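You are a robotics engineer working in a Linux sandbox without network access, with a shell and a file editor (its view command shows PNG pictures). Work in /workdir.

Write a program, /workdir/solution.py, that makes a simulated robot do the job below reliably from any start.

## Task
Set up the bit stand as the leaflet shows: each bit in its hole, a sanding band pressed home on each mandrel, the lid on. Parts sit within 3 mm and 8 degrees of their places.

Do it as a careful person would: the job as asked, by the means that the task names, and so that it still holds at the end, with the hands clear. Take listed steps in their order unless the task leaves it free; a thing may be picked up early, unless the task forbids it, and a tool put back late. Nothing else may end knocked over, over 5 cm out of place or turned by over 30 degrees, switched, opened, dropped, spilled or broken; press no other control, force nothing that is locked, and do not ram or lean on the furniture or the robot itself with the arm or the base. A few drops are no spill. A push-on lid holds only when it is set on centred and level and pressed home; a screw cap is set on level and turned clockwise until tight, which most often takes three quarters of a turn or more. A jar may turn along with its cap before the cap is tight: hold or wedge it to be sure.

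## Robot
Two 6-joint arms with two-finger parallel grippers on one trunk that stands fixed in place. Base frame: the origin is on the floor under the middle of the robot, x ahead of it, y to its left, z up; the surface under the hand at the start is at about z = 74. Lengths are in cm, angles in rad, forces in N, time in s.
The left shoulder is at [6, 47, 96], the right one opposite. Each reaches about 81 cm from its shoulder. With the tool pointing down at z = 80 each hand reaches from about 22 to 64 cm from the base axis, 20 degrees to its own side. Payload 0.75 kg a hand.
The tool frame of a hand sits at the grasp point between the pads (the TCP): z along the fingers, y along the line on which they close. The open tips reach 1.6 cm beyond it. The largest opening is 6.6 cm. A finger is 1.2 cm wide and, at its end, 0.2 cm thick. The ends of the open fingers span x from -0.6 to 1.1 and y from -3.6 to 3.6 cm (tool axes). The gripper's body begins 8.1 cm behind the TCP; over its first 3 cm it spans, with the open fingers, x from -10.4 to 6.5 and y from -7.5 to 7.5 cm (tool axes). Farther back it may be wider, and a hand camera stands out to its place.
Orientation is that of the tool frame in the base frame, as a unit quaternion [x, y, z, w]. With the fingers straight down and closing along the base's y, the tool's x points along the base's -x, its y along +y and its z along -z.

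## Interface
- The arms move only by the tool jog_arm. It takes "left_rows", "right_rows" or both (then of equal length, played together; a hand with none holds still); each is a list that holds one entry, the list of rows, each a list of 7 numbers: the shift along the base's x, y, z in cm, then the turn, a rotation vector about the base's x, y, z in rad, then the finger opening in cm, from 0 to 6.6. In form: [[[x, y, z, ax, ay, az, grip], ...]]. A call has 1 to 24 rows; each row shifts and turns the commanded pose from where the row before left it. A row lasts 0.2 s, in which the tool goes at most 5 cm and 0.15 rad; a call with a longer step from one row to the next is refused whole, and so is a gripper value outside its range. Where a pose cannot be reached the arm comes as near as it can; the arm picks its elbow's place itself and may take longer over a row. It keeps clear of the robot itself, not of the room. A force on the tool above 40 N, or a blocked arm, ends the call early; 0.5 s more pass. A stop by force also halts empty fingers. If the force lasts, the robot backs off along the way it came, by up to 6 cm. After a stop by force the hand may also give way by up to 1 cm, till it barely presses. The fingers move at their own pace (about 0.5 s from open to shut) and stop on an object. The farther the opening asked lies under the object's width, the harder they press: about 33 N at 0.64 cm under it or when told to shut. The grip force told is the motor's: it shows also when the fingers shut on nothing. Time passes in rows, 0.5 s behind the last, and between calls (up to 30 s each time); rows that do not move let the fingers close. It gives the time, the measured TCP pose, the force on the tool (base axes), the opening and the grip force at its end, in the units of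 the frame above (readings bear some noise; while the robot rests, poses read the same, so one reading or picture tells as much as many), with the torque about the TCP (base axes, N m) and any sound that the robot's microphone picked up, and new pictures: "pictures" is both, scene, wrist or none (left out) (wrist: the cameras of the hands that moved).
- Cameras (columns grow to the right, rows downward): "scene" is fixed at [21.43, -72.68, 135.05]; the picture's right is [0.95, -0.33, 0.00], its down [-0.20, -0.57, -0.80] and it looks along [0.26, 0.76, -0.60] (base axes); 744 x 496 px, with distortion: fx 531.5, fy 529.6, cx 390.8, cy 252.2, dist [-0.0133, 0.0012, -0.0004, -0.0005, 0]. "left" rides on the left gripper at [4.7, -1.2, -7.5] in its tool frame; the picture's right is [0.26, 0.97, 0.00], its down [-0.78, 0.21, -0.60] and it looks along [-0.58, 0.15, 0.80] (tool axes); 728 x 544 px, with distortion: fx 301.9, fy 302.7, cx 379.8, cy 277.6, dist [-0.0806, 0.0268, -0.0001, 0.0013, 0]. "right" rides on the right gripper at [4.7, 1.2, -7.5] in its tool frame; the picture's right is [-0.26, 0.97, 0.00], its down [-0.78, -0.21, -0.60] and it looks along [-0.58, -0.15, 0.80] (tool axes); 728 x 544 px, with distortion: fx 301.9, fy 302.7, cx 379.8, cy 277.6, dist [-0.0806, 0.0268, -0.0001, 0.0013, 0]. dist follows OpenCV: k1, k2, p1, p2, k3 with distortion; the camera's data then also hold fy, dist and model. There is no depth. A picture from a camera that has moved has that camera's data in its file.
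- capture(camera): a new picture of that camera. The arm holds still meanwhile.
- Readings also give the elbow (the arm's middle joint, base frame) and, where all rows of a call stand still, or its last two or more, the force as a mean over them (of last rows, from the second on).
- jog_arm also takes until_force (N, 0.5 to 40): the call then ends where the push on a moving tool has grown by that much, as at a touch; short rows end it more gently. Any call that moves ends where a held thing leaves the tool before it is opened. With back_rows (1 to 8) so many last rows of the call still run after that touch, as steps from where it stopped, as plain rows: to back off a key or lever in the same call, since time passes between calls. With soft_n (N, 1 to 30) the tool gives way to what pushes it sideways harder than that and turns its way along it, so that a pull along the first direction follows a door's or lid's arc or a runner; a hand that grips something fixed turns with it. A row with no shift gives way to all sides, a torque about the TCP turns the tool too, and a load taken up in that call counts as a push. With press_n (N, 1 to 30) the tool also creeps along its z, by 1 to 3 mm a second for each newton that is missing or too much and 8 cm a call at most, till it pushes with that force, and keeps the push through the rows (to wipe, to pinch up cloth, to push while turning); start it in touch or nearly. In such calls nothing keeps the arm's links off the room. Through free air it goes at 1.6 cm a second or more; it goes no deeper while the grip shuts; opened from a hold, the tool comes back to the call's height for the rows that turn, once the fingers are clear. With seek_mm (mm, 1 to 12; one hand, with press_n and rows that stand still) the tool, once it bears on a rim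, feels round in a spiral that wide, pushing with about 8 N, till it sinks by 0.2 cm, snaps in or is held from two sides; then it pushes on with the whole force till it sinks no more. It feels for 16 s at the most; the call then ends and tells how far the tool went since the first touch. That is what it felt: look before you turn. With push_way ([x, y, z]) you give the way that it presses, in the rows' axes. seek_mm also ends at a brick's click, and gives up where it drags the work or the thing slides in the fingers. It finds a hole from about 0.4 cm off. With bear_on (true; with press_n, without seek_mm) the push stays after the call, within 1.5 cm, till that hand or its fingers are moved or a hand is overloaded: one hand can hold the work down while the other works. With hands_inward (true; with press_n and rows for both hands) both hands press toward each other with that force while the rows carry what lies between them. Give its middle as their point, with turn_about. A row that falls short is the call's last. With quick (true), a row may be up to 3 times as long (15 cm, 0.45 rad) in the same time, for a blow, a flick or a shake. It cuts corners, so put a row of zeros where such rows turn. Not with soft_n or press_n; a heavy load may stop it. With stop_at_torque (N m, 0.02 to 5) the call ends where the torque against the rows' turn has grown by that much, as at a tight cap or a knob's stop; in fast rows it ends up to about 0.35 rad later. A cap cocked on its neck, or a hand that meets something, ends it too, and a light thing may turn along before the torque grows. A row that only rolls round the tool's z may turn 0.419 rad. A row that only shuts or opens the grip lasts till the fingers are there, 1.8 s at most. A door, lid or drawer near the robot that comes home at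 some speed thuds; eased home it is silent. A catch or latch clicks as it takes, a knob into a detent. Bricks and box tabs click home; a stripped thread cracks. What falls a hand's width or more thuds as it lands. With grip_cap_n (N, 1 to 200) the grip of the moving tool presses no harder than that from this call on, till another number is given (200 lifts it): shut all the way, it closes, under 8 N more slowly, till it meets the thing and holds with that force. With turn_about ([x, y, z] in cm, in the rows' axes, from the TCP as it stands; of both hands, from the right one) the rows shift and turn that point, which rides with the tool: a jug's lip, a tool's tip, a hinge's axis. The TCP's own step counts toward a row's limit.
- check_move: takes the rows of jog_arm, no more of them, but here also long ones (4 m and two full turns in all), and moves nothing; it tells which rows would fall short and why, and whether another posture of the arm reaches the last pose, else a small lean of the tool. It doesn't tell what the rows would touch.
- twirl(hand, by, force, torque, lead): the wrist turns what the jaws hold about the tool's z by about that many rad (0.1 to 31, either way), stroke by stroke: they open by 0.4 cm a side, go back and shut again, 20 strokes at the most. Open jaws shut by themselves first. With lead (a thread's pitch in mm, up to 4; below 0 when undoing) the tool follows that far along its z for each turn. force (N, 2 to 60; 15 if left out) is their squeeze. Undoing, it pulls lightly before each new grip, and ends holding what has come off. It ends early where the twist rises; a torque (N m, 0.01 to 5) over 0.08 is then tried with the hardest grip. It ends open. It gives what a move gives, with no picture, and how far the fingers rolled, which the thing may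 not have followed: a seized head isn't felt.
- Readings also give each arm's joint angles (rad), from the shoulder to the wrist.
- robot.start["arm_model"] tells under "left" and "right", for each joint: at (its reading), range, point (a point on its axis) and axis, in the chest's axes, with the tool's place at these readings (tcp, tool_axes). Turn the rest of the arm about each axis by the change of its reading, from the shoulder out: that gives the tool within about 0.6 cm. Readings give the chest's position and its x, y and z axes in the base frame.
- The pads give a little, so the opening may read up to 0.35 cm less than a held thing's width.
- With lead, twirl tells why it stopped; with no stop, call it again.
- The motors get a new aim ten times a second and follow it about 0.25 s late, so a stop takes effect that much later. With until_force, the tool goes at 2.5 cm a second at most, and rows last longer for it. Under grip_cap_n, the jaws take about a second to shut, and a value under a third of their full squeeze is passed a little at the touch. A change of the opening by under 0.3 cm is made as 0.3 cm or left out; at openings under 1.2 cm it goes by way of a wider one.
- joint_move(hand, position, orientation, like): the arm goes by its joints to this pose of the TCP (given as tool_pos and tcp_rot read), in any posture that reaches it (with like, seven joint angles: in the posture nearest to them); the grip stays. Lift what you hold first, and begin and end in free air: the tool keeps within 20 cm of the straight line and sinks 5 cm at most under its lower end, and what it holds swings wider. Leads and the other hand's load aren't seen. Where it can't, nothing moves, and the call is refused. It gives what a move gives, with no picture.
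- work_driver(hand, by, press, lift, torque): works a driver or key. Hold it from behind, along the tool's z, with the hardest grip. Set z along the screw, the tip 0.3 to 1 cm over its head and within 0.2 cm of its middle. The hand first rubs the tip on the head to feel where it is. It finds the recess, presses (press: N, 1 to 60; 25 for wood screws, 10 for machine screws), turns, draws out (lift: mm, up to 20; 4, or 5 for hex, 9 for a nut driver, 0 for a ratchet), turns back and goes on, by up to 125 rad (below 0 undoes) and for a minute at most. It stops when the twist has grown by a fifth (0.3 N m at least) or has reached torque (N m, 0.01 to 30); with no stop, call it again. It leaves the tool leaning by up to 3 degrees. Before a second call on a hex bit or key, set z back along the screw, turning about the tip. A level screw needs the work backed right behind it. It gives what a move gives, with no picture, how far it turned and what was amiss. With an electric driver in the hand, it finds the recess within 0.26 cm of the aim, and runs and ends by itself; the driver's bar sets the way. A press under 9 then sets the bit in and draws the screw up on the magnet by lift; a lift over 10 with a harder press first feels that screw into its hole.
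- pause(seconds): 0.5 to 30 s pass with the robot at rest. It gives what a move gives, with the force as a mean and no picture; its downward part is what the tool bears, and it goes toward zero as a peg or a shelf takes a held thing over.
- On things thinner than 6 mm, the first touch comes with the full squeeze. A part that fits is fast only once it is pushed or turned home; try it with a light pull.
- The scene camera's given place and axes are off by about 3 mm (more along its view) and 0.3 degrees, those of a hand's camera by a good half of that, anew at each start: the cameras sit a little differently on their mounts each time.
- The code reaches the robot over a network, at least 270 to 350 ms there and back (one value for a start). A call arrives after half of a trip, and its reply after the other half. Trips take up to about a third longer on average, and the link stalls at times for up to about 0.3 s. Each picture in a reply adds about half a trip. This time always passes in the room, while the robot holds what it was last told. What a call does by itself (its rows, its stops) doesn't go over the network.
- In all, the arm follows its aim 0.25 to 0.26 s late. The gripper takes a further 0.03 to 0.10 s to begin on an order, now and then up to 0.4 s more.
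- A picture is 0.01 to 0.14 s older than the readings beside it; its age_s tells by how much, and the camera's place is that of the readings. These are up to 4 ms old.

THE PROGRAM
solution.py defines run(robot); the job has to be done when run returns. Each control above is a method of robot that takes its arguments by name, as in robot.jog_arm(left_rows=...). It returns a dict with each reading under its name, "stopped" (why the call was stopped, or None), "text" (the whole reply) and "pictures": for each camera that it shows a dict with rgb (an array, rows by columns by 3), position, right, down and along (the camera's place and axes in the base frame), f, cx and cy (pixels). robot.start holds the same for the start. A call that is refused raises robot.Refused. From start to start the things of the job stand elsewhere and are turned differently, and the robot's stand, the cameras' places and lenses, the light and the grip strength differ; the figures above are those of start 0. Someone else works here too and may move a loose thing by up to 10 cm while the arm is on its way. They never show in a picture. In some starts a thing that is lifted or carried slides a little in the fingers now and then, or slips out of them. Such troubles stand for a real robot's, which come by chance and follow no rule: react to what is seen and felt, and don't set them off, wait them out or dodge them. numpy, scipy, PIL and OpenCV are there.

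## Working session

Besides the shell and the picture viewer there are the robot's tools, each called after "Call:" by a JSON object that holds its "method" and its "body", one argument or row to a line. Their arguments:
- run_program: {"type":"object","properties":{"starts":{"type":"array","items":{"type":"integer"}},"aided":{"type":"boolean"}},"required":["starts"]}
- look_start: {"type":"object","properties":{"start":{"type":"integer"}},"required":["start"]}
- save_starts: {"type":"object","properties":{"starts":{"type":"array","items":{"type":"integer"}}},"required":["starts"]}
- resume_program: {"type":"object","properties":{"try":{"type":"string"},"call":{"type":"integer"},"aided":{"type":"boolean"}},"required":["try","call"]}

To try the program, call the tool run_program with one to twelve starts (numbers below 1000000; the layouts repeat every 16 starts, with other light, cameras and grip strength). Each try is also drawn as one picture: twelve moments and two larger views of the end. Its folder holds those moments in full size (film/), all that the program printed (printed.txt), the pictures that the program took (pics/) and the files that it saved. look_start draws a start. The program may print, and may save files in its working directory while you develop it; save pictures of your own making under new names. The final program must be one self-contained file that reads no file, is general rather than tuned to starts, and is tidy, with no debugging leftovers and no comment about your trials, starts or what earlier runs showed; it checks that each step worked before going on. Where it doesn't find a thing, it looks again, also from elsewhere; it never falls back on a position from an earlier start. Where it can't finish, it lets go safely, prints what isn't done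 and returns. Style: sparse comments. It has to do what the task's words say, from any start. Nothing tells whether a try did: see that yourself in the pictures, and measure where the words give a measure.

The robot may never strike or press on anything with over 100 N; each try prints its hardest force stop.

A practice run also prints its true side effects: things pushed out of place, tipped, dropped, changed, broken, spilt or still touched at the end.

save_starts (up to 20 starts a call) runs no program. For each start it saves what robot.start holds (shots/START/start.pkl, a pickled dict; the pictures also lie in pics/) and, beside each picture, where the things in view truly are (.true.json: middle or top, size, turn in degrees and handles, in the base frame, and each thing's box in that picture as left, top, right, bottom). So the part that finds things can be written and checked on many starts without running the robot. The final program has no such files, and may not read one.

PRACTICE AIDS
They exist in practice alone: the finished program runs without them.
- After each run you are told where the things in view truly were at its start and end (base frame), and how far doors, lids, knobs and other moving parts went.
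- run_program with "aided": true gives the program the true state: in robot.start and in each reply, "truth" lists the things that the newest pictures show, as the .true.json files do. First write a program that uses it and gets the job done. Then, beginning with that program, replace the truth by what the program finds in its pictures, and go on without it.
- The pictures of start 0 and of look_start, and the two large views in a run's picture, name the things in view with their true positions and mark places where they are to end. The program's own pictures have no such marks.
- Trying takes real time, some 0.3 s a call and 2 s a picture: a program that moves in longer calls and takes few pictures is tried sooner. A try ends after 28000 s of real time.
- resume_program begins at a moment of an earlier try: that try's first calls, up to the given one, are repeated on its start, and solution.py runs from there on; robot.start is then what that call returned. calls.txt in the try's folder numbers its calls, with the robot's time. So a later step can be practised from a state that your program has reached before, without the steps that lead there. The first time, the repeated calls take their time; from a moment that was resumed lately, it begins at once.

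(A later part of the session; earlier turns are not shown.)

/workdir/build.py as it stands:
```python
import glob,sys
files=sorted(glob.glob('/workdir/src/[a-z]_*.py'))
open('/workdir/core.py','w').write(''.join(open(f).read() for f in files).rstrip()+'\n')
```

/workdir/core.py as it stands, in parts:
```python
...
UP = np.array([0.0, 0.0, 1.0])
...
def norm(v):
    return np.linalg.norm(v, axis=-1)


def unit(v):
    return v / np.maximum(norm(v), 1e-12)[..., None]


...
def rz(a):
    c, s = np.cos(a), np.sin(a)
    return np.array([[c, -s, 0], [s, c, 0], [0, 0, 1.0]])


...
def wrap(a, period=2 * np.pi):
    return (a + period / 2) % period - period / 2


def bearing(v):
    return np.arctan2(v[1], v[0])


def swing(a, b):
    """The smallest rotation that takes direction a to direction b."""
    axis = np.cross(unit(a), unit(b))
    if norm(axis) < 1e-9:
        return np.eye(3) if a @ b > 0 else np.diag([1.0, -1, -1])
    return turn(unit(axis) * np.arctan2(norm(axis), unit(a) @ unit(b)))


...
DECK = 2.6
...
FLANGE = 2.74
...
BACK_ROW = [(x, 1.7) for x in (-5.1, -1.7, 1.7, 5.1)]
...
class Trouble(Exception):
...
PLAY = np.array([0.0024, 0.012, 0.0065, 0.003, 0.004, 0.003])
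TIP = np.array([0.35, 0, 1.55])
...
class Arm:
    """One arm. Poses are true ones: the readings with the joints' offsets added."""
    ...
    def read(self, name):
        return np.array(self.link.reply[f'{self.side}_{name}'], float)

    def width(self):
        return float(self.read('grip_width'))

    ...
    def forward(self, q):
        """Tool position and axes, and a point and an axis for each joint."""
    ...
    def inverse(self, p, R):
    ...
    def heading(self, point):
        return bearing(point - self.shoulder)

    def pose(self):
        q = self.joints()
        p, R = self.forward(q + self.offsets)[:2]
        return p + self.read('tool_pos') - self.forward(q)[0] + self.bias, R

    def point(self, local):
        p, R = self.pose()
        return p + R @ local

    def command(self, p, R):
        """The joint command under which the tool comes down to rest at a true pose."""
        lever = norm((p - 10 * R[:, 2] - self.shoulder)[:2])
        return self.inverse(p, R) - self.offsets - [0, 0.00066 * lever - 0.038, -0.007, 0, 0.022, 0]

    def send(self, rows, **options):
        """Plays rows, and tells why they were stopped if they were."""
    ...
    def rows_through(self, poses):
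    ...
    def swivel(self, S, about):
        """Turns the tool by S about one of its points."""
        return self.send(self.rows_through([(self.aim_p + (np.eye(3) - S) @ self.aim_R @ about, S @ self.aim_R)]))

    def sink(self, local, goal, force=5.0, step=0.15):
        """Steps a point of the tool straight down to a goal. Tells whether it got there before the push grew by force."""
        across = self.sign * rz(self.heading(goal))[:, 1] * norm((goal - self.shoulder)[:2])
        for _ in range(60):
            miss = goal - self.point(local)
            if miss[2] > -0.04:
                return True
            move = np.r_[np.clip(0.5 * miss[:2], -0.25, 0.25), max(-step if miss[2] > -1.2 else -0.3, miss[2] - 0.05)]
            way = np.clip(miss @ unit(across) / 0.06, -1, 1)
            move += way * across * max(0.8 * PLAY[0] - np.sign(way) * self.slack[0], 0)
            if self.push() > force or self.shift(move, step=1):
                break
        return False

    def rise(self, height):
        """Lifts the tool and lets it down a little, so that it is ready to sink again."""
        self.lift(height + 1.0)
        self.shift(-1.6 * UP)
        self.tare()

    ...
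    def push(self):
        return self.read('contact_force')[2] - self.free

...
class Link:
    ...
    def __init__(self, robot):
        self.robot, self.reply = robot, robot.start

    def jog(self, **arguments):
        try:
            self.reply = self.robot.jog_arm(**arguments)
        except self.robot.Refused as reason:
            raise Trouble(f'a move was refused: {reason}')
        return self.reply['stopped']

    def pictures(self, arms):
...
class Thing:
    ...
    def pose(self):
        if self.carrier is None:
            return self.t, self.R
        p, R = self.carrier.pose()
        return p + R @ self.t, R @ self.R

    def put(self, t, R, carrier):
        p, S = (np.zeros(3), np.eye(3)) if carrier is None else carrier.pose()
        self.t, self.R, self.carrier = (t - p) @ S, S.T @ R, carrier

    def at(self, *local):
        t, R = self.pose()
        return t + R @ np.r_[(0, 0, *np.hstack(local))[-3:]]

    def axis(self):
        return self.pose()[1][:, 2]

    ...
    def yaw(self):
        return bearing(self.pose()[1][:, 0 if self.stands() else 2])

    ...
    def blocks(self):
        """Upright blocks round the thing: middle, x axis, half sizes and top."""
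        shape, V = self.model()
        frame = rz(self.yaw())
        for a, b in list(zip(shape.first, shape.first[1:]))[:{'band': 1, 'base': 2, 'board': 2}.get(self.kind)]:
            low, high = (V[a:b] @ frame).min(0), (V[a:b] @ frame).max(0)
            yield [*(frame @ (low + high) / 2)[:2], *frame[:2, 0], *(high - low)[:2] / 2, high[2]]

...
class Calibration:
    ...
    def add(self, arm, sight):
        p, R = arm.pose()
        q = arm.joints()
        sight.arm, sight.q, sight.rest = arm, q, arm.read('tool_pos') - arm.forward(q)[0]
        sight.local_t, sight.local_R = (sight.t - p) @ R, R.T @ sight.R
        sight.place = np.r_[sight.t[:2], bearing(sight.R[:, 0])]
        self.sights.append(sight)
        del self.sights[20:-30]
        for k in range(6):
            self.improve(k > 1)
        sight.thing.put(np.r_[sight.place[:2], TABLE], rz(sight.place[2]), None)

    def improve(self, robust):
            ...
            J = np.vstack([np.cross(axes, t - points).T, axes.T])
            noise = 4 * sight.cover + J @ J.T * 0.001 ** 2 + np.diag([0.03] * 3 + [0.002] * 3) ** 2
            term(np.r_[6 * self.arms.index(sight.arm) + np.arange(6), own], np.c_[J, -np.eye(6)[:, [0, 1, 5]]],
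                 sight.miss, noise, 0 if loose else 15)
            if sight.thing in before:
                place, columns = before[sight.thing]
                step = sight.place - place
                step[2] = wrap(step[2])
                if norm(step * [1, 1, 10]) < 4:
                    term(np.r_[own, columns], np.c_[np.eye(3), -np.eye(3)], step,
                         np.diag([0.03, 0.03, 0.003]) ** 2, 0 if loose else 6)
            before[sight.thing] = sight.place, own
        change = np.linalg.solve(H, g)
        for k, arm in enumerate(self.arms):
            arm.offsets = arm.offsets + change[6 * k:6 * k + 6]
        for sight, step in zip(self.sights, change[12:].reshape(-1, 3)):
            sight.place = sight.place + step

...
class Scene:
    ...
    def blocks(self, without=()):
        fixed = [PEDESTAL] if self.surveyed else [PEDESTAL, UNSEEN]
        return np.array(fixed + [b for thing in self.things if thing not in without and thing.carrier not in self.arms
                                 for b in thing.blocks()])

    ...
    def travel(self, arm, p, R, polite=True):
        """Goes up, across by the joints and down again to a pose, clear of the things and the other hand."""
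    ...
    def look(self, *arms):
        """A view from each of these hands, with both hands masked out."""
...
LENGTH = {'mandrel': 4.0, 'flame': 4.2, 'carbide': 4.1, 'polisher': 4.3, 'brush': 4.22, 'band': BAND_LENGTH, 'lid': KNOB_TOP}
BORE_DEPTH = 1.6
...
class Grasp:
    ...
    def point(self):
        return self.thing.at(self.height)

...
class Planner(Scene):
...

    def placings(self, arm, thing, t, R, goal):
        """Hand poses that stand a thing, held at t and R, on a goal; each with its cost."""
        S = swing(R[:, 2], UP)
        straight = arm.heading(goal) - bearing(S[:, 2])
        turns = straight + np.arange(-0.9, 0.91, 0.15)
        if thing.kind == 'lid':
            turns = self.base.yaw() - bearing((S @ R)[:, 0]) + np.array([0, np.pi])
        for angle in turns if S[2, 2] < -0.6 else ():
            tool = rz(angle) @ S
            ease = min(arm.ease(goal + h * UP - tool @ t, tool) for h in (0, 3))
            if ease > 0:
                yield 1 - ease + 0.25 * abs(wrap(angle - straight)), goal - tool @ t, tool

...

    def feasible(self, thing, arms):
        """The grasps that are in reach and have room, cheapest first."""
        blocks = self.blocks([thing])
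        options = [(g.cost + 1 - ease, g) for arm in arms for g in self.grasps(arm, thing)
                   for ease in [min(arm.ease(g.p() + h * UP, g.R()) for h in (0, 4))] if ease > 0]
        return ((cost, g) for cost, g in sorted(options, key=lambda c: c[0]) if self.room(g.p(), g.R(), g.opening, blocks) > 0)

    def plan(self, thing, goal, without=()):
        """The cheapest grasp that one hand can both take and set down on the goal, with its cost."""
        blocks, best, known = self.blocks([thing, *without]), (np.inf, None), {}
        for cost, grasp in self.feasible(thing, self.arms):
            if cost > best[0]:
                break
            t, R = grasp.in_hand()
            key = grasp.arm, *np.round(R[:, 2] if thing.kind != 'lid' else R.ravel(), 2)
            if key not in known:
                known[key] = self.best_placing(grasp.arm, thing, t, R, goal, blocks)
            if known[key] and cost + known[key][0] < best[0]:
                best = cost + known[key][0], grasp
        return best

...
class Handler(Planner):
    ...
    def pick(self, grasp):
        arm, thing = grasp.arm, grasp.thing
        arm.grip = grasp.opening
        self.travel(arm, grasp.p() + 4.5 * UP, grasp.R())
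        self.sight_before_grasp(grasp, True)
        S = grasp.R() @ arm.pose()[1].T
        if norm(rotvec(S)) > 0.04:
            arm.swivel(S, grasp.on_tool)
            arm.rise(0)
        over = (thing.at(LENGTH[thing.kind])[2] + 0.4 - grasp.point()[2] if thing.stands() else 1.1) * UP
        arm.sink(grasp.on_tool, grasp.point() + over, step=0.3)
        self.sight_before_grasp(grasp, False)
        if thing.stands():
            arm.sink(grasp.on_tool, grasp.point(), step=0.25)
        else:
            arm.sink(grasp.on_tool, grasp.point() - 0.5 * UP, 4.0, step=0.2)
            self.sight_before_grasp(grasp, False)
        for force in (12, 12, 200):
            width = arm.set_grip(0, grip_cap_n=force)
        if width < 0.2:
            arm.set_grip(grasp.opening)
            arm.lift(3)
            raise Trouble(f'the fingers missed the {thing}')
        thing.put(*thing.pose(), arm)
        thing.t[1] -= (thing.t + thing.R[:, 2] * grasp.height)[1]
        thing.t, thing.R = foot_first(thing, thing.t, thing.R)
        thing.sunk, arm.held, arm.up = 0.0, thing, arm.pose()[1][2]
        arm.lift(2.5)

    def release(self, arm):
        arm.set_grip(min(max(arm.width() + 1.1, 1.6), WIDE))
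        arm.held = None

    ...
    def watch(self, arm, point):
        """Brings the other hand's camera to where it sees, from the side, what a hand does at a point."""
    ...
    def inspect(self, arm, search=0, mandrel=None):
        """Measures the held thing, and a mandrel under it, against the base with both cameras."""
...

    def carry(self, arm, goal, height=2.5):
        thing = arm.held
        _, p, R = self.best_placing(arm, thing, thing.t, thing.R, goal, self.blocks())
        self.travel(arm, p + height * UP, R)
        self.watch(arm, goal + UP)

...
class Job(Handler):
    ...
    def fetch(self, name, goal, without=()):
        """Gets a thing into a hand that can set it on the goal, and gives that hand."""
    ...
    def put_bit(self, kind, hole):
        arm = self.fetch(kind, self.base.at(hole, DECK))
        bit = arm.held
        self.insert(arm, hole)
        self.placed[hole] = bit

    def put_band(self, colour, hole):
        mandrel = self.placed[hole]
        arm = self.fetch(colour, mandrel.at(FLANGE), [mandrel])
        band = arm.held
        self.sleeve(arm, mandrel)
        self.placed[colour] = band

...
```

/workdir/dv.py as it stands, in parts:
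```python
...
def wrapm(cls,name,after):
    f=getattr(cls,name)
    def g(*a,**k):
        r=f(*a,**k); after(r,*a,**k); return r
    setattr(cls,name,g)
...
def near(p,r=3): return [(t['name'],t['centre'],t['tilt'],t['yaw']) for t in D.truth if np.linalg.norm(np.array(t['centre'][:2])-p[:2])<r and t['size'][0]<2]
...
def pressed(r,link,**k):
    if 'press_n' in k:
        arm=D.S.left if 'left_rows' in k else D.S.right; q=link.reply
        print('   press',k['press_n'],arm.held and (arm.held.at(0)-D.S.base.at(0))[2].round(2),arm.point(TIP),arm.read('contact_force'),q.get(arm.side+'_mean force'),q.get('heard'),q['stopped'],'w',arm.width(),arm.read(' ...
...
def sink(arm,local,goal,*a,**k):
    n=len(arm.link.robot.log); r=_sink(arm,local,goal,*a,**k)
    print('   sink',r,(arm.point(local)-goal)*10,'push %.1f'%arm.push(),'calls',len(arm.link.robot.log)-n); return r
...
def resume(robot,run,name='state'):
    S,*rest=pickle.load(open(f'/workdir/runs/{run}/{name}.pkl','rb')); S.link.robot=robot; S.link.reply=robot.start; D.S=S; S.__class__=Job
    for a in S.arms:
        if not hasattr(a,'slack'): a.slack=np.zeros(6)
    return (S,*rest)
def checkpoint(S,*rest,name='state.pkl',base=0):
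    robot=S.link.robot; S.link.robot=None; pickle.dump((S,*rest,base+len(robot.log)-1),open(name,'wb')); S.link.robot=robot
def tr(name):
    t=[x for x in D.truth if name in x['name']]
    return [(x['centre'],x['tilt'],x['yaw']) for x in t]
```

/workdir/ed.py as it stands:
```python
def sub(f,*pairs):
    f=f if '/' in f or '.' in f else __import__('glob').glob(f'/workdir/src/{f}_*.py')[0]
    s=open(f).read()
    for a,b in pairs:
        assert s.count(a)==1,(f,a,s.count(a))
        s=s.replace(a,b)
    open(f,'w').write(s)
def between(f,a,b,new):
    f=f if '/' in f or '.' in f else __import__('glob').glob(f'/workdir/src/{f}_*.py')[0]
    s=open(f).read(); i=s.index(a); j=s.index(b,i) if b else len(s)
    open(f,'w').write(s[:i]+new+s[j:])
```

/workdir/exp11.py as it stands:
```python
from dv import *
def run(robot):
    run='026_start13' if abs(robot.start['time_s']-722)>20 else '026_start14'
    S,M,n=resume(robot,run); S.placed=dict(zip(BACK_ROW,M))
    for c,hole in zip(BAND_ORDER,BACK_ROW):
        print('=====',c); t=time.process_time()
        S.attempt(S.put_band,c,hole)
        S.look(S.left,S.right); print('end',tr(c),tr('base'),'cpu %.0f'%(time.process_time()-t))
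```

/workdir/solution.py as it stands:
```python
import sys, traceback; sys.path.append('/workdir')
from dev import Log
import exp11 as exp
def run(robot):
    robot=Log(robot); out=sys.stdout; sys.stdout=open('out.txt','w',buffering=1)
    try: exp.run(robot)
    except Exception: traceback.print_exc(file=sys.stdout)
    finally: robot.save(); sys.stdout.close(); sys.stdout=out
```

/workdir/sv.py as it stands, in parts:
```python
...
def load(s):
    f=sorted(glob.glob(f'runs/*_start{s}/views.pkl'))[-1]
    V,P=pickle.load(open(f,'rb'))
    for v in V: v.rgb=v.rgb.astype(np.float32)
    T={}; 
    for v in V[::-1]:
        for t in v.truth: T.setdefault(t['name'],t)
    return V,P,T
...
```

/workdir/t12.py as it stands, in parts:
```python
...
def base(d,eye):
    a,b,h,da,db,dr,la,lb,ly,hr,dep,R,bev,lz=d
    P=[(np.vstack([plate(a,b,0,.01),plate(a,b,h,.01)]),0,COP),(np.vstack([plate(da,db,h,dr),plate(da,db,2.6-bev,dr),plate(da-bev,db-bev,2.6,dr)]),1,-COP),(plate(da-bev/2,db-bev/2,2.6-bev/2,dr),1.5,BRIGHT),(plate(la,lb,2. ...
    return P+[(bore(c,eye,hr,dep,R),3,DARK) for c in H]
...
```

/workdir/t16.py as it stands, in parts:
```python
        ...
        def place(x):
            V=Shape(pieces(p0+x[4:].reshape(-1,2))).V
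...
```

View /workdir/v/a.jpg

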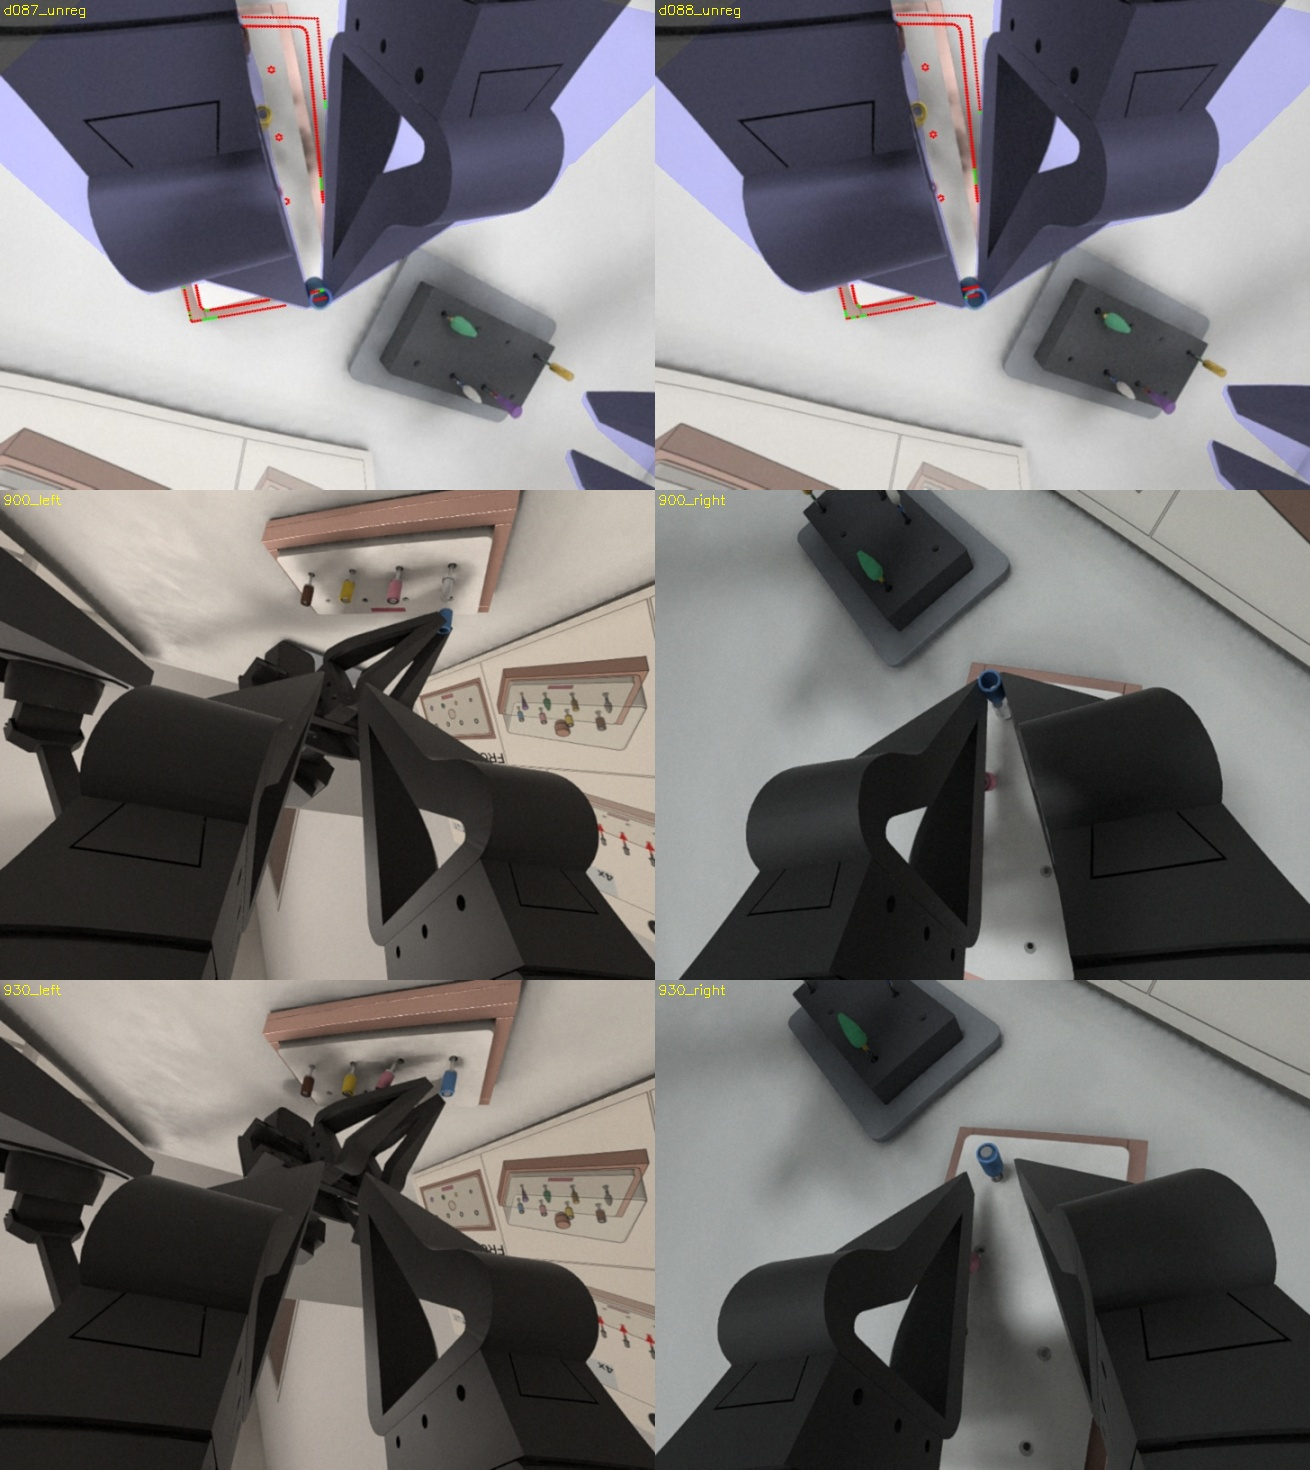

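```bash
cd /workdir && python - <<'E'
import pickle,numpy as np
L=pickle.load(open('runs/032_start13/log.pkl','rb'))
for k,(n,kw,r,_) in enumerate(L):
    if 470<k<545 and (kw.get('pictures') or len(kw.get('right_rows',[[]])[0])>4 or len(kw.get('left_rows',[[]])[0])>4):
        b=[(t['centre'],t['yaw']) for t in r.get('truth',[]) if 'base' in t['name']] if kw.get('pictures') else ''
        print(k,''.join(s[0] for s in ('left','right') if s+'_rows' in kw),r['right_tool_pos'],np.delete(r['right_joint angles'],2),r['right_contact_force'],r['left_tool_pos'],b)
E
```

```text
475 r [49.07, 6.2, 79.0] [ 0.953  1.014  1.002 -0.489  0.473 -2.334] [-3.8, -5.6, 9.5] [52.86, 17.9, 86.47] 
476 r [49.25, 6.26, 78.91] [ 0.951  1.019  1.    -0.504  0.459 -2.32 ] [-5.9, -8.0, 12.9] [52.86, 17.9, 86.46] 
477 r [49.32, 6.34, 78.79] [ 0.951  1.021  1.005 -0.529  0.443 -2.293] [-3.6, -4.9, 17.3] [52.86, 17.91, 86.44] 
479 r [48.67, 5.31, 78.37] [ 0.951  1.002  1.031 -0.475  0.49  -2.342] [4.5, 6.0, -5.5] [52.85, 17.92, 86.42] 
480 lr [48.66, 5.31, 78.4] [ 0.951  1.002  1.031 -0.475  0.49  -2.342] [3.8, 5.6, -4.3] [52.85, 17.92, 86.42] [([49.0, 5.4, 75.3], 36.0)]
481 r [50.42, -21.07, 80.6] [ 0.574  0.578  1.658 -0.218  0.588 -0.93 ] [5.6, 4.1, -4.5] [52.84, 17.92, 86.39] 
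482 r [35.27, -41.42, 82.7] [0.18  0.122 2.29  0.019 0.717 0.595] [5.6, 1.6, -3.0] [52.86, 17.92, 86.38] 
483 r [32.99, -42.65, 80.79] [0.136 0.131 2.379 0.054 0.644 0.747] [1.4, 0.4, 3.1] [52.86, 17.92, 86.38] 
484 r [33.15, -42.37, 83.4] [0.147 0.054 2.353 0.047 0.742 0.759] [0.8, -0.3, 2.1] [52.86, 17.92, 86.37] 
485 r [33.1, -42.39, 83.38] [0.147 0.054 2.354 0.047 0.74  0.759] [0.9, 0.3, 2.7] [52.86, 17.92, 86.37] [([49.1, 4.4, 75.3], 42.0)]
486 r [33.32, -38.3, 83.91] [-0.017  0.155  2.302  0.616  0.916 -1.133] [-1.5, -0.3, 1.9] [52.85, 17.93, 86.35] 
487 r [36.97, -36.87, 80.75] [-0.106  0.363  2.281  1.042  0.887 -2.41 ] [-0.7, -0.7, 2.1] [52.85, 17.93, 86.34] 
488 r [36.98, -36.87, 80.73] [-0.106  0.365  2.281  1.044  0.887 -2.41 ] [-0.3, -0.3, 2.0] [52.85, 17.93, 86.34] [([49.1, 4.4, 75.3], 42.0)]
500 r [37.3, -36.85, 77.32] [-0.106  0.487  2.255  1.112  0.845 -2.519] [-1.8, -0.1, 2.9] [52.86, 17.92, 86.31] [([49.1, 4.4, 75.3], 42.0)]
506 r [37.48, -37.01, 76.23] [-0.11   0.525  2.243  1.134  0.833 -2.55 ] [-6.2, -1.5, 8.1] [52.86, 17.92, 86.3] [([49.1, 4.4, 75.3], 42.0)]
510 r [37.48, -36.98, 78.56] [-0.112  0.449  2.251  1.079  0.869 -2.475] [3.1, -0.3, -5.2] [52.85, 17.92, 86.3] 
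511 r [54.29, -12.9, 83.7] [ 0.595  0.709  1.306  0.089  0.717 -2.531] [-5.7, -3.8, 1.6] [52.85, 17.92, 86.29] 
512 r [51.42, 7.86, 82.9] [ 0.915  1.012  0.911 -0.314  0.422 -2.618] [-1.8, -2.4, 3.0] [52.85, 17.92, 86.29] 
513 l [51.43, 7.83, 82.83] [ 0.915  1.014  0.909 -0.314  0.421 -2.618] [-4.1, -3.3, 2.5] [50.38, 16.23, 89.03] 
514 lr [51.44, 7.83, 82.81] [ 0.915  1.014  0.909 -0.314  0.421 -2.618] [-2.2, -2.3, 2.6] [50.37, 16.23, 89.0] [([49.1, 4.4, 75.3], 42.0)]
515 l [51.46, 7.83, 82.71] [ 0.915  1.016  0.909 -0.316  0.419 -2.618] [-1.9, -1.9, 0.7] [49.01, 17.86, 93.56] 
517 l [51.47, 7.82, 82.68] [ 0.915  1.018  0.909 -0.316  0.419 -2.618] [-1.5, -2.9, 2.0] [49.18, 17.71, 91.46] [([49.1, 4.4, 75.3], 42.0)]
518 l [51.47, 7.82, 82.61] [ 0.915  1.018  0.909 -0.316  0.419 -2.618] [-2.2, -1.7, 1.8] [50.14, 29.15, 93.54] 
519 l [51.48, 7.82, 82.6] [ 0.915  1.018  0.909 -0.316  0.419 -2.618] [-1.7, -1.6, 1.2] [50.14, 29.16, 93.51] [([49.1, 4.4, 75.3], 42.0)]
520 r [51.58, 7.97, 83.18] [ 0.913  1.014  0.899 -0.309  0.424 -2.623] [0.5, -0.1, 3.1] [50.1, 29.16, 93.46] 
521 l [51.57, 7.92, 82.96] [ 0.913  1.018  0.901 -0.309  0.424 -2.623] [-1.1, -1.4, 1.2] [50.64, 16.35, 88.89] 
522 lr [51.57, 7.91, 82.93] [ 0.913  1.018  0.901 -0.309  0.424 -2.623] [-1.7, -2.9, 1.8] [50.57, 16.35, 88.8] [([49.1, 4.4, 75.3], 42.0)]
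523 l [51.59, 7.84, 82.66] [ 0.911  1.019  0.908 -0.309  0.412 -2.623] [1.1, 2.4, 0.8] [48.96, 17.81, 93.52] 
525 l [51.58, 7.82, 82.61] [ 0.911  1.019  0.909 -0.309  0.412 -2.623] [-1.7, -1.3, 1.8] [49.13, 17.67, 91.57] [([49.1, 4.4, 75.3], 42.0)]
526 l [51.57, 7.79, 82.56] [ 0.911  1.019  0.909 -0.309  0.412 -2.623] [-1.2, -0.9, -0.1] [50.13, 28.85, 93.99] 
527 l [51.57, 7.79, 82.55] [ 0.911  1.019  0.909 -0.309  0.412 -2.623] [-0.5, -1.4, 2.3] [50.11, 28.86, 93.95] [([49.1, 4.4, 75.3], 42.0)]
528 r [51.42, 6.72, 81.62] [ 0.862  1.018  0.908  0.061  0.469 -0.829] [6.0, 6.8, -3.0] [50.08, 28.92, 93.82] 
529 r [51.72, 6.71, 83.22] [0.801 1.005 0.899 0.482 0.517 1.801] [1.8, 2.4, -3.5] [50.05, 28.94, 93.77] 
530 r [52.18, 6.9, 83.54] [0.784 1.009 0.915 0.649 0.483 2.398] [0.9, 0.2, 2.3] [50.04, 28.94, 93.74] 
531 l [52.14, 6.87, 83.31] [0.784 1.011 0.918 0.651 0.482 2.396] [0.5, 0.2, 1.6] [44.92, 13.24, 91.56] 
533 lr [52.1, 6.89, 83.24] [0.784 1.012 0.918 0.656 0.482 2.393] [-3.6, -2.6, 1.8] [44.93, 13.24, 89.02] [([49.1, 4.4, 75.3], 42.0)]
```

```bash
cd /workdir && cut -c1-120 runs/032_start13/out.txt | sed 's/array//g' | sed -n '/===== yellow/,/===== pink/p' | grep 'sink\|mandrel' | tail -n +3 | awk '{printf "%s; ", $0} NR%3==0{print ""}' | sed 's/  */ /g; s/refine mandrel//g; s/t \[[^]]*\]//g'
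```

```text
  0.69 axis [ 0.04 -0.02 1. ]  #45; sink True [-5.52 -4.3 -0.24] push -0.2 calls 1;  0.58 axis [ 0.04 -0.03 1. ]  #47; 
 sink True [-0.2 -1.33 -0.13] push -0.1 calls 4; sink True [-0.82 -2.06 -0.68] push -2.1 calls 4;  0.72 axis [ 0.04 -0.03 1. ]  #49; 
 sink True [-0.5 -1.57 -2.69] push 2.1 calls 12; sink True [-0.48 0.07 -1.76] push -0.6 calls 7;  0.69 axis [ 0.01 -0.04 1. ]  #51; 
 sink True [ 0.15 -1.14 -2.08] push 1.3 calls 6; sink True [-0.13 0.82 0.02] push 2.3 calls 14;  0.61 axis [ 0.01 -0.02 1. ]  #53; 
 sink True [-0.97 -1.69 -1.62] push 1.2 calls 4; sink True [-0.17 -0.06 -0.86] push 0.7 calls 14;  0.70 axis [ 0.01 -0.01 1. ]  #55; 
 sink True [-0.22 -1.38 -0.35] push 1.3 calls 3; sink True [-0.9 0.56 -1.08] push 1.5 calls 10;  0.65 axis [ 0.01 -0.01 1. ]  #57; 
 sink True [ 0.13 -1.46 -1.38] push 0.6 calls 3; sink True [ 0.4 0.29 -1.28] push 0.0 calls 14;  0.64 axis [ 0.01 -0.01 1. ]  #59; 
 sink True [-1.19 -0.5 -1.22] push -0.2 calls 3; sink True [-0.77 0.59 -0.22] push 1.0 calls 9;  0.68 axis [-0.02 -0.04 1. ]  #61; 
 sink True [-0.14 0.12 -0.74] push 0.8 calls 4; sink True [-0.28 -1.07 0.25] push 1.1 calls 3; sink True [-0.12 -0.46 0.14] push 1.4 calls 4; 
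```

```bash
cd /workdir && python - <<'E'
from ed import *
between('d',"    def sink(self","    def rise(self",'''    def sink(self, local, goal, force=5.0, step=0.15, patience=0):
        """Steps a point of the tool straight down to a goal. Tells whether it got there before the push grew by force.
        With patience, it feels about for that many steps under that push."""
        across = self.sign * rz(self.heading(goal))[:, 1] * norm((goal - self.shoulder)[:2])
        felt = 0
        for _ in range(60 + patience):
            miss = goal + min(0.008 * felt, 0.08) * rz(0.5 * felt)[:, 0] - self.point(local)
            if miss[2] > -0.04:
                return True
            move = np.r_[np.clip(0.5 * miss[:2], -0.25, 0.25), max(-step if miss[2] > -1.6 else -0.3, miss[2] - 0.05)]
            way = np.clip(miss @ unit(across) / 0.06, -1, 1)
            move += way * across * max(0.8 * PLAY[0] - np.sign(way) * self.slack[0], 0)
            if self.push() > force:
                felt += 1
                move[2] = 0.1 * (self.push() > force + 3)
            if felt > patience or self.shift(move, step=1):
                break
        return False

    def press(self, forces):
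        """Presses down harder and harder until something is heard to go home, then rests where it is."""
        for force in forces:
            if self.link.heard:
                break
            stopped = self.send([[0] * 7] * 8, press_n=force, soft_n=2, push_way=[0, 0, -1])
            for _ in range(3 * (force == forces[-1] or bool(self.link.heard))):
                stopped = stopped or self.shift(-0.4 * UP, step=0.1, until_force=0.5)  # a stop makes the command known again
        self.send(self.rows_through([self.forward(self.command(self.pose()[0] - self.bias, self.pose()[1]))[:2]]))
        self.slack = PLAY * np.sign(self.inverse(self.aim_p - UP, self.aim_R) - self.inverse(self.aim_p, self.aim_R))
        return bool(self.link.heard)

''')
sub('d',("        self.robot, self.reply = robot, robot.start\n","        self.robot, self.reply, self.heard = robot, robot.start, []\n"),
("""        return self.reply['stopped']
""","""        self.heard += [self.reply['heard']] if self.reply.get('heard') else []
        return self.reply['stopped']
"""))
sub('e',("""        self.sights.append(sight)
        del self.sights[20:-30]
""","""        known = len([s for s in self.sights if s.arm is arm]) >= 8
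        shift = np.r_[sight.t[:2] - sight.thing.at(0)[:2], 10 * wrap(sight.place[2] - sight.thing.yaw())]
        sight.moved = norm(shift) > (0.5 if known else 4)
        self.sights.append(sight)
        del self.sights[20:-30]
"""),
("                if norm(step * [1, 1, 10]) < 4:\n","                if not sight.moved and norm(step * [1, 1, 10]) < 4:\n"))
between('h',"    def placings(self","    def feasible",'''    def placings(self, arm, thing, t, R, goal, spare):
        """Hand poses that stand a thing, held at t and R, on a goal; each with its cost."""
        S = swing(R[:, 2], UP)
        straight = arm.heading(goal) - bearing(S[:, 2])
        turns = straight + np.arange(-0.9, 0.91, 0.15)
        if thing.kind == 'lid':
            turns = self.base.yaw() - bearing((S @ R)[:, 0]) + np.array([0, np.pi])
        for angle in turns if S[2, 2] < -0.5 - 0.12 * spare else ():
            tool = rz(angle) @ S
            ease = min(arm.ease(goal + h * UP - tool @ t, tool) for h in (0, 4))
            if ease > 0.4 * spare - 0.3:
                yield 1 - ease + 0.25 * abs(wrap(angle - straight)), goal - tool @ t, tool

    def best_placing(self, arm, thing, t, R, goal, blocks, spare=0):
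        """With spare, it leaves a margin for a hold that turns out otherwise than planned."""
        best = None
        for cost, p, tool in sorted(self.placings(arm, thing, t, R, goal, spare), key=lambda c: c[0]):
            if best and cost > best[0]:
                break
            room = self.room(p, tool, 1.6, blocks)
            cost += 2 * max(0.25 - room, 0)
            if room > 0.15 * spare - 0.15 and (best is None or cost < best[0]):
                best = cost, p, tool
        return best

''')
sub('h',("self.best_placing(grasp.arm, thing, t, R, goal, blocks)","self.best_placing(grasp.arm, thing, t, R, goal, blocks, 1)"),
("for force in (12, 12, 200):","for force in (24, 200) if thing.kind == 'band' else (12, 12, 200):"))
between('h',"    def carry(self",None,'''    def carry(self, arm, goal, over, without=()):
        """Takes the held thing to a height over its goal, and has the other hand watch."""
        thing = arm.held
        _, p, R = self.best_placing(arm, thing, thing.t, thing.R, goal, self.blocks(without))
        self.travel(arm, p + over * UP, R)
        self.watch(arm, goal + (over - 1.5) * UP)

    def line_up(self, arm, goal, mandrel=None):
        """Brings the held thing upright over a goal, and measures it there."""
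        thing = arm.held
        for _ in range(5):
            if thing.axis()[2] < np.cos(0.04):
                arm.swivel(swing(thing.axis(), UP), thing.t)
                arm.rise(max(goal()[2] + 2.2 - thing.at(0)[2], 0))
            arm.sink(thing.t, goal() + 1.3 * UP)
            self.inspect(arm, 0, mandrel)
            if thing.axis()[2] > np.cos(0.05) and norm((thing.at(0) - goal())[:2]) < 0.35:
                return
            arm.rise(0.8)

    def insert(self, arm, hole):
        thing = arm.held
        mouth = lambda: self.base.at(hole, DECK)
        self.carry(arm, mouth() - 1.2 * UP, 3.7)
        self.inspect(arm, 12)
        for k in range(10):
            self.line_up(arm, mouth)
            arm.sink(thing.t, mouth() + 0.25 * UP)
            if norm((thing.at(0) - mouth())[:2]) < 0.12 + 0.01 * k:
                arm.sink(thing.t, mouth() - 0.5 * UP)
                self.inspect(arm)
                off = thing.at(0) - mouth()
                if off[2] < -0.25 and norm(off[:2]) < 0.15:
                    break
            arm.rise(2.0)
        else:
            raise Trouble(f'the {thing} does not go into its hole')
        arm.sink(thing.t, mouth() - (BORE_DEPTH - 0.4) * UP, 8)
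        self.release(arm)
        thing.sunk = BORE_DEPTH
        thing.put(mouth() - BORE_DEPTH * UP, np.eye(3), self.base)
        arm.lift(2.5)

    def sleeve(self, arm, mandrel):
        band = arm.held
        top = lambda: mandrel.at(LENGTH['mandrel'])
        self.carry(arm, mandrel.at(FLANGE - 0.15), 3.9, [mandrel])
        self.inspect(arm, 12, mandrel)
        for _ in range(8):
            self.line_up(arm, top, mandrel)
            self.link.heard.clear()
            if arm.sink(band.t, top() - 0.55 * UP, 3.0, 0.12, 14):
                break
            arm.rise(2.0)
        else:
            raise Trouble(f'the {band} does not go onto its mandrel')
        arm.sink(band.t, top() - 1.15 * UP, 6.0)
        arm.press((12, 16, 20, 25, 30))
        self.release(arm)
        band.put(mandrel.at(FLANGE), mandrel.pose()[1], mandrel)
        arm.lift(3)


''')
sub('i',("arm = self.fetch(kind, self.base.at(hole, DECK))","arm = self.fetch(kind, self.base.at(hole, DECK - 1.2))"),
("self.fetch(colour, mandrel.at(FLANGE), [mandrel])","self.fetch(colour, mandrel.at(FLANGE - 0.15), [mandrel])"))
sub('dv.py',("    if 'press_n' in k:","    if 'until_force' in k: print('   until',r,link.reply['right_tool_pos'],link.reply['right_contact_force'])\n    if 'press_n' in k:"),
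("D.S=S; S.__class__=Job\n","D.S=S; S.__class__=Job; S.link.heard=[]\n    for s in S.calibration.sights: s.moved=getattr(s,'moved',False)\n"))
open('dv.py','a').write('''
_lift=Arm.lift
def lift(arm,h,*a,**k):
    p=arm.point(TIP); r=_lift(arm,h,*a,**k); print('   lift %.1f'%h,(arm.point(TIP)-p)*10); return r
Arm.lift=lift
wrapm(Arm,'press',lambda r,arm,*a:print('   pressed',r,arm.point(TIP),arm.read('contact_force')))
''')
E
python build.py
```

```text
(no output)
```

Call:
{"method": "resume_program", "body": {
  "try": "026_start13",
  "call": 283,
  "aided": true
}}

```text
start 13: the program ran to its end; ended at 1352 s after 421 calls; force stops 1, the hardest at 40 N; side effects: none; picture: runs/033_start13/film.png
truly, at the start (base frame, cm): bit stand base middle [48.9, 5.2, 75.3], turned 37.0 degrees; ceramic flame bit middle [54.2, 25.0, 77.1], turned -86.0 degrees; silicone polisher bit middle [50.4, 21.1, 77.2], turned -86.0 degrees; nylon brush bit middle [53.8, 28.6, 77.1], turned -86.0 degrees; band mandrel middle [49.9, 28.3, 77.0], turned -86.0 degrees; band mandrel middle [50.2, 24.7, 77.0], turned -86.0 degrees; band mandrel middle [53.6, 32.2, 77.0], turned -86.0 degrees; band mandrel middle [54.5, 21.4, 77.0], turned -86.0 degrees; bit stand lid middle [55.2, -33.1, 77.7], turned 103.0 degrees; brown sanding band middle [50.2, -7.3, 74.4], turned 3.0 degrees; yellow sanding band middle [33.1, -17.6, 74.4], turned 8.0 degrees; pink sanding band middle [60.4, -8.5, 74.4], turned 17.0 degrees; blue sanding band middle [36.5, -36.0, 74.4], turned -180.0 degrees; bit board middle [52.0, 26.6, 75.2], turned -86.0 degrees; band board middle [52.7, -27.9, 74.6], turned -94.0 degrees
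truly, at the end (base frame, cm): bit stand base middle [49.0, 5.4, 75.3], turned 36.0 degrees; ceramic flame bit middle [54.1, 24.9, 77.1], turned -86.0 degrees; carbide barrel bit middle [49.6, 31.8, 77.0], turned -86.0 degrees; silicone polisher bit middle [50.4, 21.0, 77.1], turned -86.0 degrees; nylon brush bit middle [53.8, 28.5, 77.1], turned -86.0 degrees; band mandrel middle [46.7, 5.7, 77.0], turned -111.0 degrees; band mandrel middle [43.9, 3.7, 77.0], turned -109.0 degrees; band mandrel middle [52.1, 9.8, 77.0], turned -104.0 degrees; band mandrel middle [49.4, 7.7, 77.0], turned -106.0 degrees; bit stand lid middle [55.2, -33.1, 77.7], turned 103.0 degrees; brown sanding band middle [43.9, 3.7, 78.3], turned 112.0 degrees; yellow sanding band middle [46.7, 5.6, 78.3], turned 111.0 degrees; pink sanding band middle [49.4, 7.7, 78.3], turned 147.0 degrees; blue sanding band middle [52.1, 9.8, 78.3], turned -46.0 degrees; bit board middle [52.0, 26.5, 75.2], turned -86.0 degrees; bit stand leaflet middle [75.1, 4.3, 87.3], turned -84.0 degrees
```

```bash
cd /workdir && cut -c1-170 runs/033_start13/out.txt | sed 's/array//g' | grep -v 'refine\|SOUND\|STOP\|: 24}'
```

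```text
===== brown
   chose brown band right direct tilt 0.72 open 1.9 at [50.34 -7.89 74.39] call 3
the brown band is not where it was; looking again
   lift 3.0 [-2.42 -1.62 21.87]
   chose brown band right staged tilt 0.54 open 1.9 at [ 48.68 -15.78  74.39] call 16
   sink True [-0.91 -0.07 -1.88] push 1.3 calls 12
   sink False [-0.07 -0.62  5.83] push 5.9 calls 5
   grip 0 {'grip_cap_n': 200} 0.74 26.1
   lift 2.5 [-5.38 -0.89 18.21]
   sink False [1.17 1.97 9.02] push 4.5 calls 8
   grip 1.8 {} 1.78 0.0
   lift 3.0 [-0.33 -3.9  23.31]
   chose brown band right direct tilt 0.72 open 1.9 at [ 43.78 -12.1   74.4 ] call 54
   sink True [ 0.2  -0.47 -0.91] push 0.2 calls 11
   sink False [0.51 0.41 5.31] push 5.2 calls 6
   grip 0 {'grip_cap_n': 200} 0.74 25.3
   lift 2.5 [-0.03 -4.41 21.01]
   sink True [ 0.05 -0.42  0.11] push -0.1 calls 7
   lift 1.8 [-0.7  -1.31  9.46]
   lift 1.1 [-0.03  0.29 12.84]
   sink True [-2.45 -1.05 -1.42] push 1.4 calls 11
   sink True [-0.38 -0.45  0.31] push 0.4 calls 15
   sink True [-0.64 -0.89 -0.23] push 2.7 calls 4
   press 12 3.66 [44.08  3.72 77.92] [-0.9 -2.2 11.3] [-3.78, -5.98, 11.31] snap None w 0.74 25.2
   until stopped in row 2 (right hand): the force on the tool changed by as much as was asked; the commanded pose now lies on the row's line, as far along as the tool got
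   pressed True [44.04  3.68 77.94] [1.6 1.5 3.1]
   grip 1.84 {} 1.81 0.1
   lift 3.0 [-1.99 -0.73 24.45]
end [([43.8, 3.5, 78.3], 0, 112.0)] [([48.9, 5.3, 75.3], 0, 37.0)] cpu 4
===== yellow
   chose yellow band right direct tilt 0.90 open 1.9 at [ 33.39 -18.19  74.4 ] call 136
   lift 1.0 [-3.73 -2.01  7.26]
   sink True [-0.16  0.28 -0.04] push 0.0 calls 11
   sink False [ 0.62 -0.17  5.03] push 9.2 calls 7
   grip 0 {'grip_cap_n': 200} 0.74 26.4
   lift 2.5 [-2.69 -1.37 20.08]
   sink True [-1.3  -1.09 -1.16] push -0.1 calls 9
   sink True [-1.22 -1.36 -1.99] push 0.9 calls 13
   sink True [-0.64  0.3  -0.13] push -0.3 calls 3
   press 12 3.65 [46.97  6.06 78.22] [-6.1 -7.5 12.5] [-5.45, -7.26, 10.17] None None w 0.74 26.7
   press 16 3.57 [47.23  6.14 78.14] [-1.2 -0.2 12.7] [-3.94, -5.36, 14.64] None None w 0.7 26.4
   press 20 3.39 [47.41  6.21 77.97] [-4.  -6.  19.8] [-4.21, -5.79, 18.31] snap None w 0.7 26.2
   until stopped in row 1 (right hand): the force on the tool changed by as much as was asked; the commanded pose now lies on the row's line, as far along as the tool got
   pressed True [47.41  6.28 78.03] [-2.8 -3.7  5.4]
   grip 1.8 {} 1.81 0.0
   lift 3.0 [-1.55 -2.86 23.09]
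end [([46.5, 5.6, 78.3], 3, 112.0)] [([48.9, 5.3, 75.3], 0, 37.0)] cpu 1
===== pink
   chose pink band right staged tilt 0.60 open 2.4 at [60.67 -9.07 74.39] call 208
   lift 1.0 [-0.67 -0.02  8.19]
   sink True [-0.91  1.24  0.12] push 0.9 calls 16
   sink False [ 0.09 -1.66  5.15] push 7.9 calls 7
   grip 0 {'grip_cap_n': 200} 1.26 33.3
   lift 2.5 [-3.96  0.21 12.2 ]
   sink False [ 0.07 -0.55 10.35] push 5.6 calls 9
   grip 2.3600000000000003 {} 2.37 0.6
   lift 3.0 [-0.7  -3.9  21.81]
   chose pink band right direct tilt 0.84 open 1.9 at [45.22 -9.39 74.4 ] call 255
   lift 1.0 [-1.9   0.23  4.38]
   sink True [-1.47 -0.63 -0.97] push 1.5 calls 13
   sink False [0.48 0.95 4.77] push 4.6 calls 9
   grip 0 {'grip_cap_n': 200} 0.7 25.7
   lift 2.5 [-4.38 -3.91 14.28]
   lift 1.0 [1.53 0.23 6.94]
   sink True [-0.16  0.26  0.21] push 2.4 calls 19
   sink True [-0.68 -1.65 -1.03] push 2.0 calls 14
   sink True [ 0.26 -0.33  0.09] push 1.6 calls 4
   press 12 3.68 [49.61  7.97 78.15] [-3.4 -3.8 11.7] [-5.11, -7.76, 10.06] None None w 0.74 26.4
   press 16 3.6 [49.7   8.   78.08] [-3.9 -5.7 16. ] [-4.72, -6.67, 15.46] snap None w 0.74 26.4
   until stopped in row 2 (right hand): the force on the tool changed by as much as was asked; the commanded pose now lies on the row's line, as far along as the tool got
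   pressed True [49.7   8.01 78.09] [-1.9 -3.   5. ]
   grip 1.8 {} 1.81 0.1
   lift 3.0 [ 0.15 -3.2  25.74]
end [([49.3, 7.7, 78.3], 0, 147.0)] [([48.9, 5.3, 75.3], 0, 36.0)] cpu 2
===== blue
   chose blue band right direct tilt 0.72 open 1.9 at [ 36.72 -36.64  74.39] call 344
   lift 1.0 [-3.83  0.75 10.32]
   sink True [-1.68 -0.9  -0.92] push 0.3 calls 14
   sink False [0.62 0.32 4.79] push 5.1 calls 6
   grip 0 {'grip_cap_n': 200} 0.74 23.9
   lift 2.5 [-0.23 -1.34 21.97]
   sink True [-0.4   0.72 -0.46] push 1.1 calls 10
   sink True [ 0.17 -0.07 -0.12] push 2.0 calls 13
   sink True [ 1.4   0.28 -1.38] push 4.0 calls 10
   press 12 3.64 [52.23  9.94 78.08] [-1.7 -2.1 11.4] [-2.99, -5.53, 11.8] None None w 0.74 24.6
   press 16 3.55 [52.3   9.96 77.99] [-2.4 -2.  14.5] [-3.06, -5.05, 15.19] None None w 0.74 24.6
   press 20 2.81 [52.37 10.03 77.25] [-1.6 -4.2 17.3] [-2.2, -4.63, 17.03] None None w 0.78 25.1
   press 25 2.64 [52.41 10.1  77.07] [-0.2 -1.3 22. ] [-2.71, -4.32, 21.4] None None w 0.74 24.7
   press 30 2.65 [52.44 10.16 77.08] [-4.9 -6.1  5.9] [-5.52, -8.97, 26.85] None stopped in row 4 (right hand): the force on the tool passed its limit at 40 N (the readin
   pressed False [52.45 10.18 77.09] [-2.2 -1.4  1.2]
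   grip 1.84 {} 1.85 0.0
   lift 3.0 [ 1.58 -2.03 26.58]
end [([52.1, 9.8, 78.3], 180, -46.0)] [([49.0, 5.4, 75.3], 0, 36.0)] cpu 1
```

```bash
cd /workdir && grep -c SOUND runs/033_start13/out.txt; cat > exp13.py <<'E'
from dv import *
def g(arm,o,n=3,**k):
    arm.grip=o; arm.send([[0,0,0,0,0,0,o]]*n,**k); print('     order',o,n,k,'->',arm.width(),arm.read('grasp_force'),arm.link.reply['time_s'])
def run(robot):
    S,M,n=resume(robot,'026_start13'); S.placed=dict(zip(BACK_ROW,M))
    m=M[3]; arm=S.fetch('blue',m.at(FLANGE-.15),[m]); band=arm.held
    g(arm,0,15,grip_cap_n=200); g(arm,0.1); g(arm,0); g(arm,0,5,grip_cap_n=60);g(arm,0,5,grip_cap_n=30);g(arm,0,5,grip_cap_n=200)
    top = lambda: m.at(LENGTH['mandrel'])
    S.carry(arm, m.at(FLANGE - 0.15), 3.9, [m]); S.inspect(arm, 12, m)
    for _ in range(8):
        S.line_up(arm, top, m)
        if arm.sink(band.t, top() - 0.55 * UP, 3.0, 0.12, 14): break
        arm.rise(2.0)
    arm.sink(band.t, top() - 1.15 * UP, 6.0)
    checkpoint(S,M,base=n)
    g(arm,1.5); g(arm,0,5,grip_cap_n=200); g(arm,0,10)
    for f in (8,10,12,14,16,18,20):
        arm.send([[0]*7]*10,press_n=f,soft_n=2,push_way=[0,0,-1])
        if S.link.heard: break
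    S.look(S.left,S.right)
    arm.shift(0.4*UP,step=0.1,until_force=0.5); print(S.link.reply['stopped'])
    for k in range(5):
        arm.shift(0.8*UP); S.look(S.left); print(arm.point(TIP),tr('blue'),near(m.at(0),1.0))
E
sed -i 's/exp11/exp13/' solution.py
```

```text
3
```

Call:
{"method": "resume_program", "body": {
  "try": "026_start13",
  "call": 283,
  "aided": true
}}

```text
start 13: the program ran to its end; ended at 688 s after 5 calls; force stops 0; side effects: none; picture: runs/034_start13/film.png
truly, at the start (base frame, cm): bit stand base middle [48.9, 5.2, 75.3], turned 37.0 degrees; ceramic flame bit middle [54.2, 25.0, 77.1], turned -86.0 degrees; silicone polisher bit middle [50.4, 21.1, 77.2], turned -86.0 degrees; nylon brush bit middle [53.8, 28.6, 77.1], turned -86.0 degrees; band mandrel middle [49.9, 28.3, 77.0], turned -86.0 degrees; band mandrel middle [50.2, 24.7, 77.0], turned -86.0 degrees; band mandrel middle [53.6, 32.2, 77.0], turned -86.0 degrees; band mandrel middle [54.5, 21.4, 77.0], turned -86.0 degrees; bit stand lid middle [55.2, -33.1, 77.7], turned 103.0 degrees; brown sanding band middle [50.2, -7.3, 74.4], turned 3.0 degrees; yellow sanding band middle [33.1, -17.6, 74.4], turned 8.0 degrees; pink sanding band middle [60.4, -8.5, 74.4], turned 17.0 degrees; blue sanding band middle [36.5, -36.0, 74.4], turned -180.0 degrees; bit board middle [52.0, 26.6, 75.2], turned -86.0 degrees; band board middle [52.7, -27.9, 74.6], turned -94.0 degrees
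truly, at the end (base frame, cm): bit stand base middle [48.9, 5.2, 75.3], turned 37.0 degrees; ceramic flame bit middle [54.1, 24.9, 77.1], turned -86.0 degrees; carbide barrel bit middle [49.6, 31.8, 77.0], turned -86.0 degrees; silicone polisher bit middle [50.4, 21.0, 77.1], turned -86.0 degrees; nylon brush bit middle [53.8, 28.5, 77.1], turned -86.0 degrees; band mandrel middle [46.6, 5.5, 77.0], turned -118.0 degrees; band mandrel middle [43.8, 3.5, 77.0], turned -108.0 degrees; band mandrel middle [49.2, 7.7, 77.0], turned -99.0 degrees; bit stand lid middle [55.2, -33.1, 77.7], turned 103.0 degrees; brown sanding band middle [50.2, -7.3, 74.4], turned 3.0 degrees; yellow sanding band middle [33.1, -17.6, 74.4], turned 8.0 degrees; pink sanding band middle [60.4, -8.5, 74.4], turned 17.0 degrees; band board middle [52.7, -27.9, 74.6], turned -94.0 degrees; bit board middle [52.0, 26.5, 75.2], turned -86.0 degrees
```

```bash
cd /workdir && cut -c1-210 runs/034_start13/out.txt | sed 's/array//g' | grep -v 'refine\|STOP'
```

```text
   chose blue band right direct tilt 0.72 open 1.9 at [ 36.72 -36.59  74.4 ] call 3
Traceback (most recent call last):
  File "solution.py", line 6, in run
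    try: exp.run(robot)
         ~~~~~~~^^^^^^^
  File "/workdir/exp13.py", line 6, in run
    m=M[3]; arm=S.fetch('blue',m.at(FLANGE-.15),[m]); band=arm.held
                ~~~~~~~^^^^^^^^^^^^^^^^^^^^^^^^^^^^^
  File "/workdir/core.py", line 1519, in fetch
    self.pick(grasp)
    ~~~~~~~~~^^^^^^^
  File "/workdir/core.py", line 1373, in pick
    self.sight_before_grasp(grasp, True)
    ~~~~~~~~~~~~~~~~~~~~~~~^^^^^^^^^^^^^
  File "/workdir/core.py", line 1363, in sight_before_grasp
    raise Trouble(f'the {thing} is not where it was')
core.Trouble: the blue band is not where it was
```

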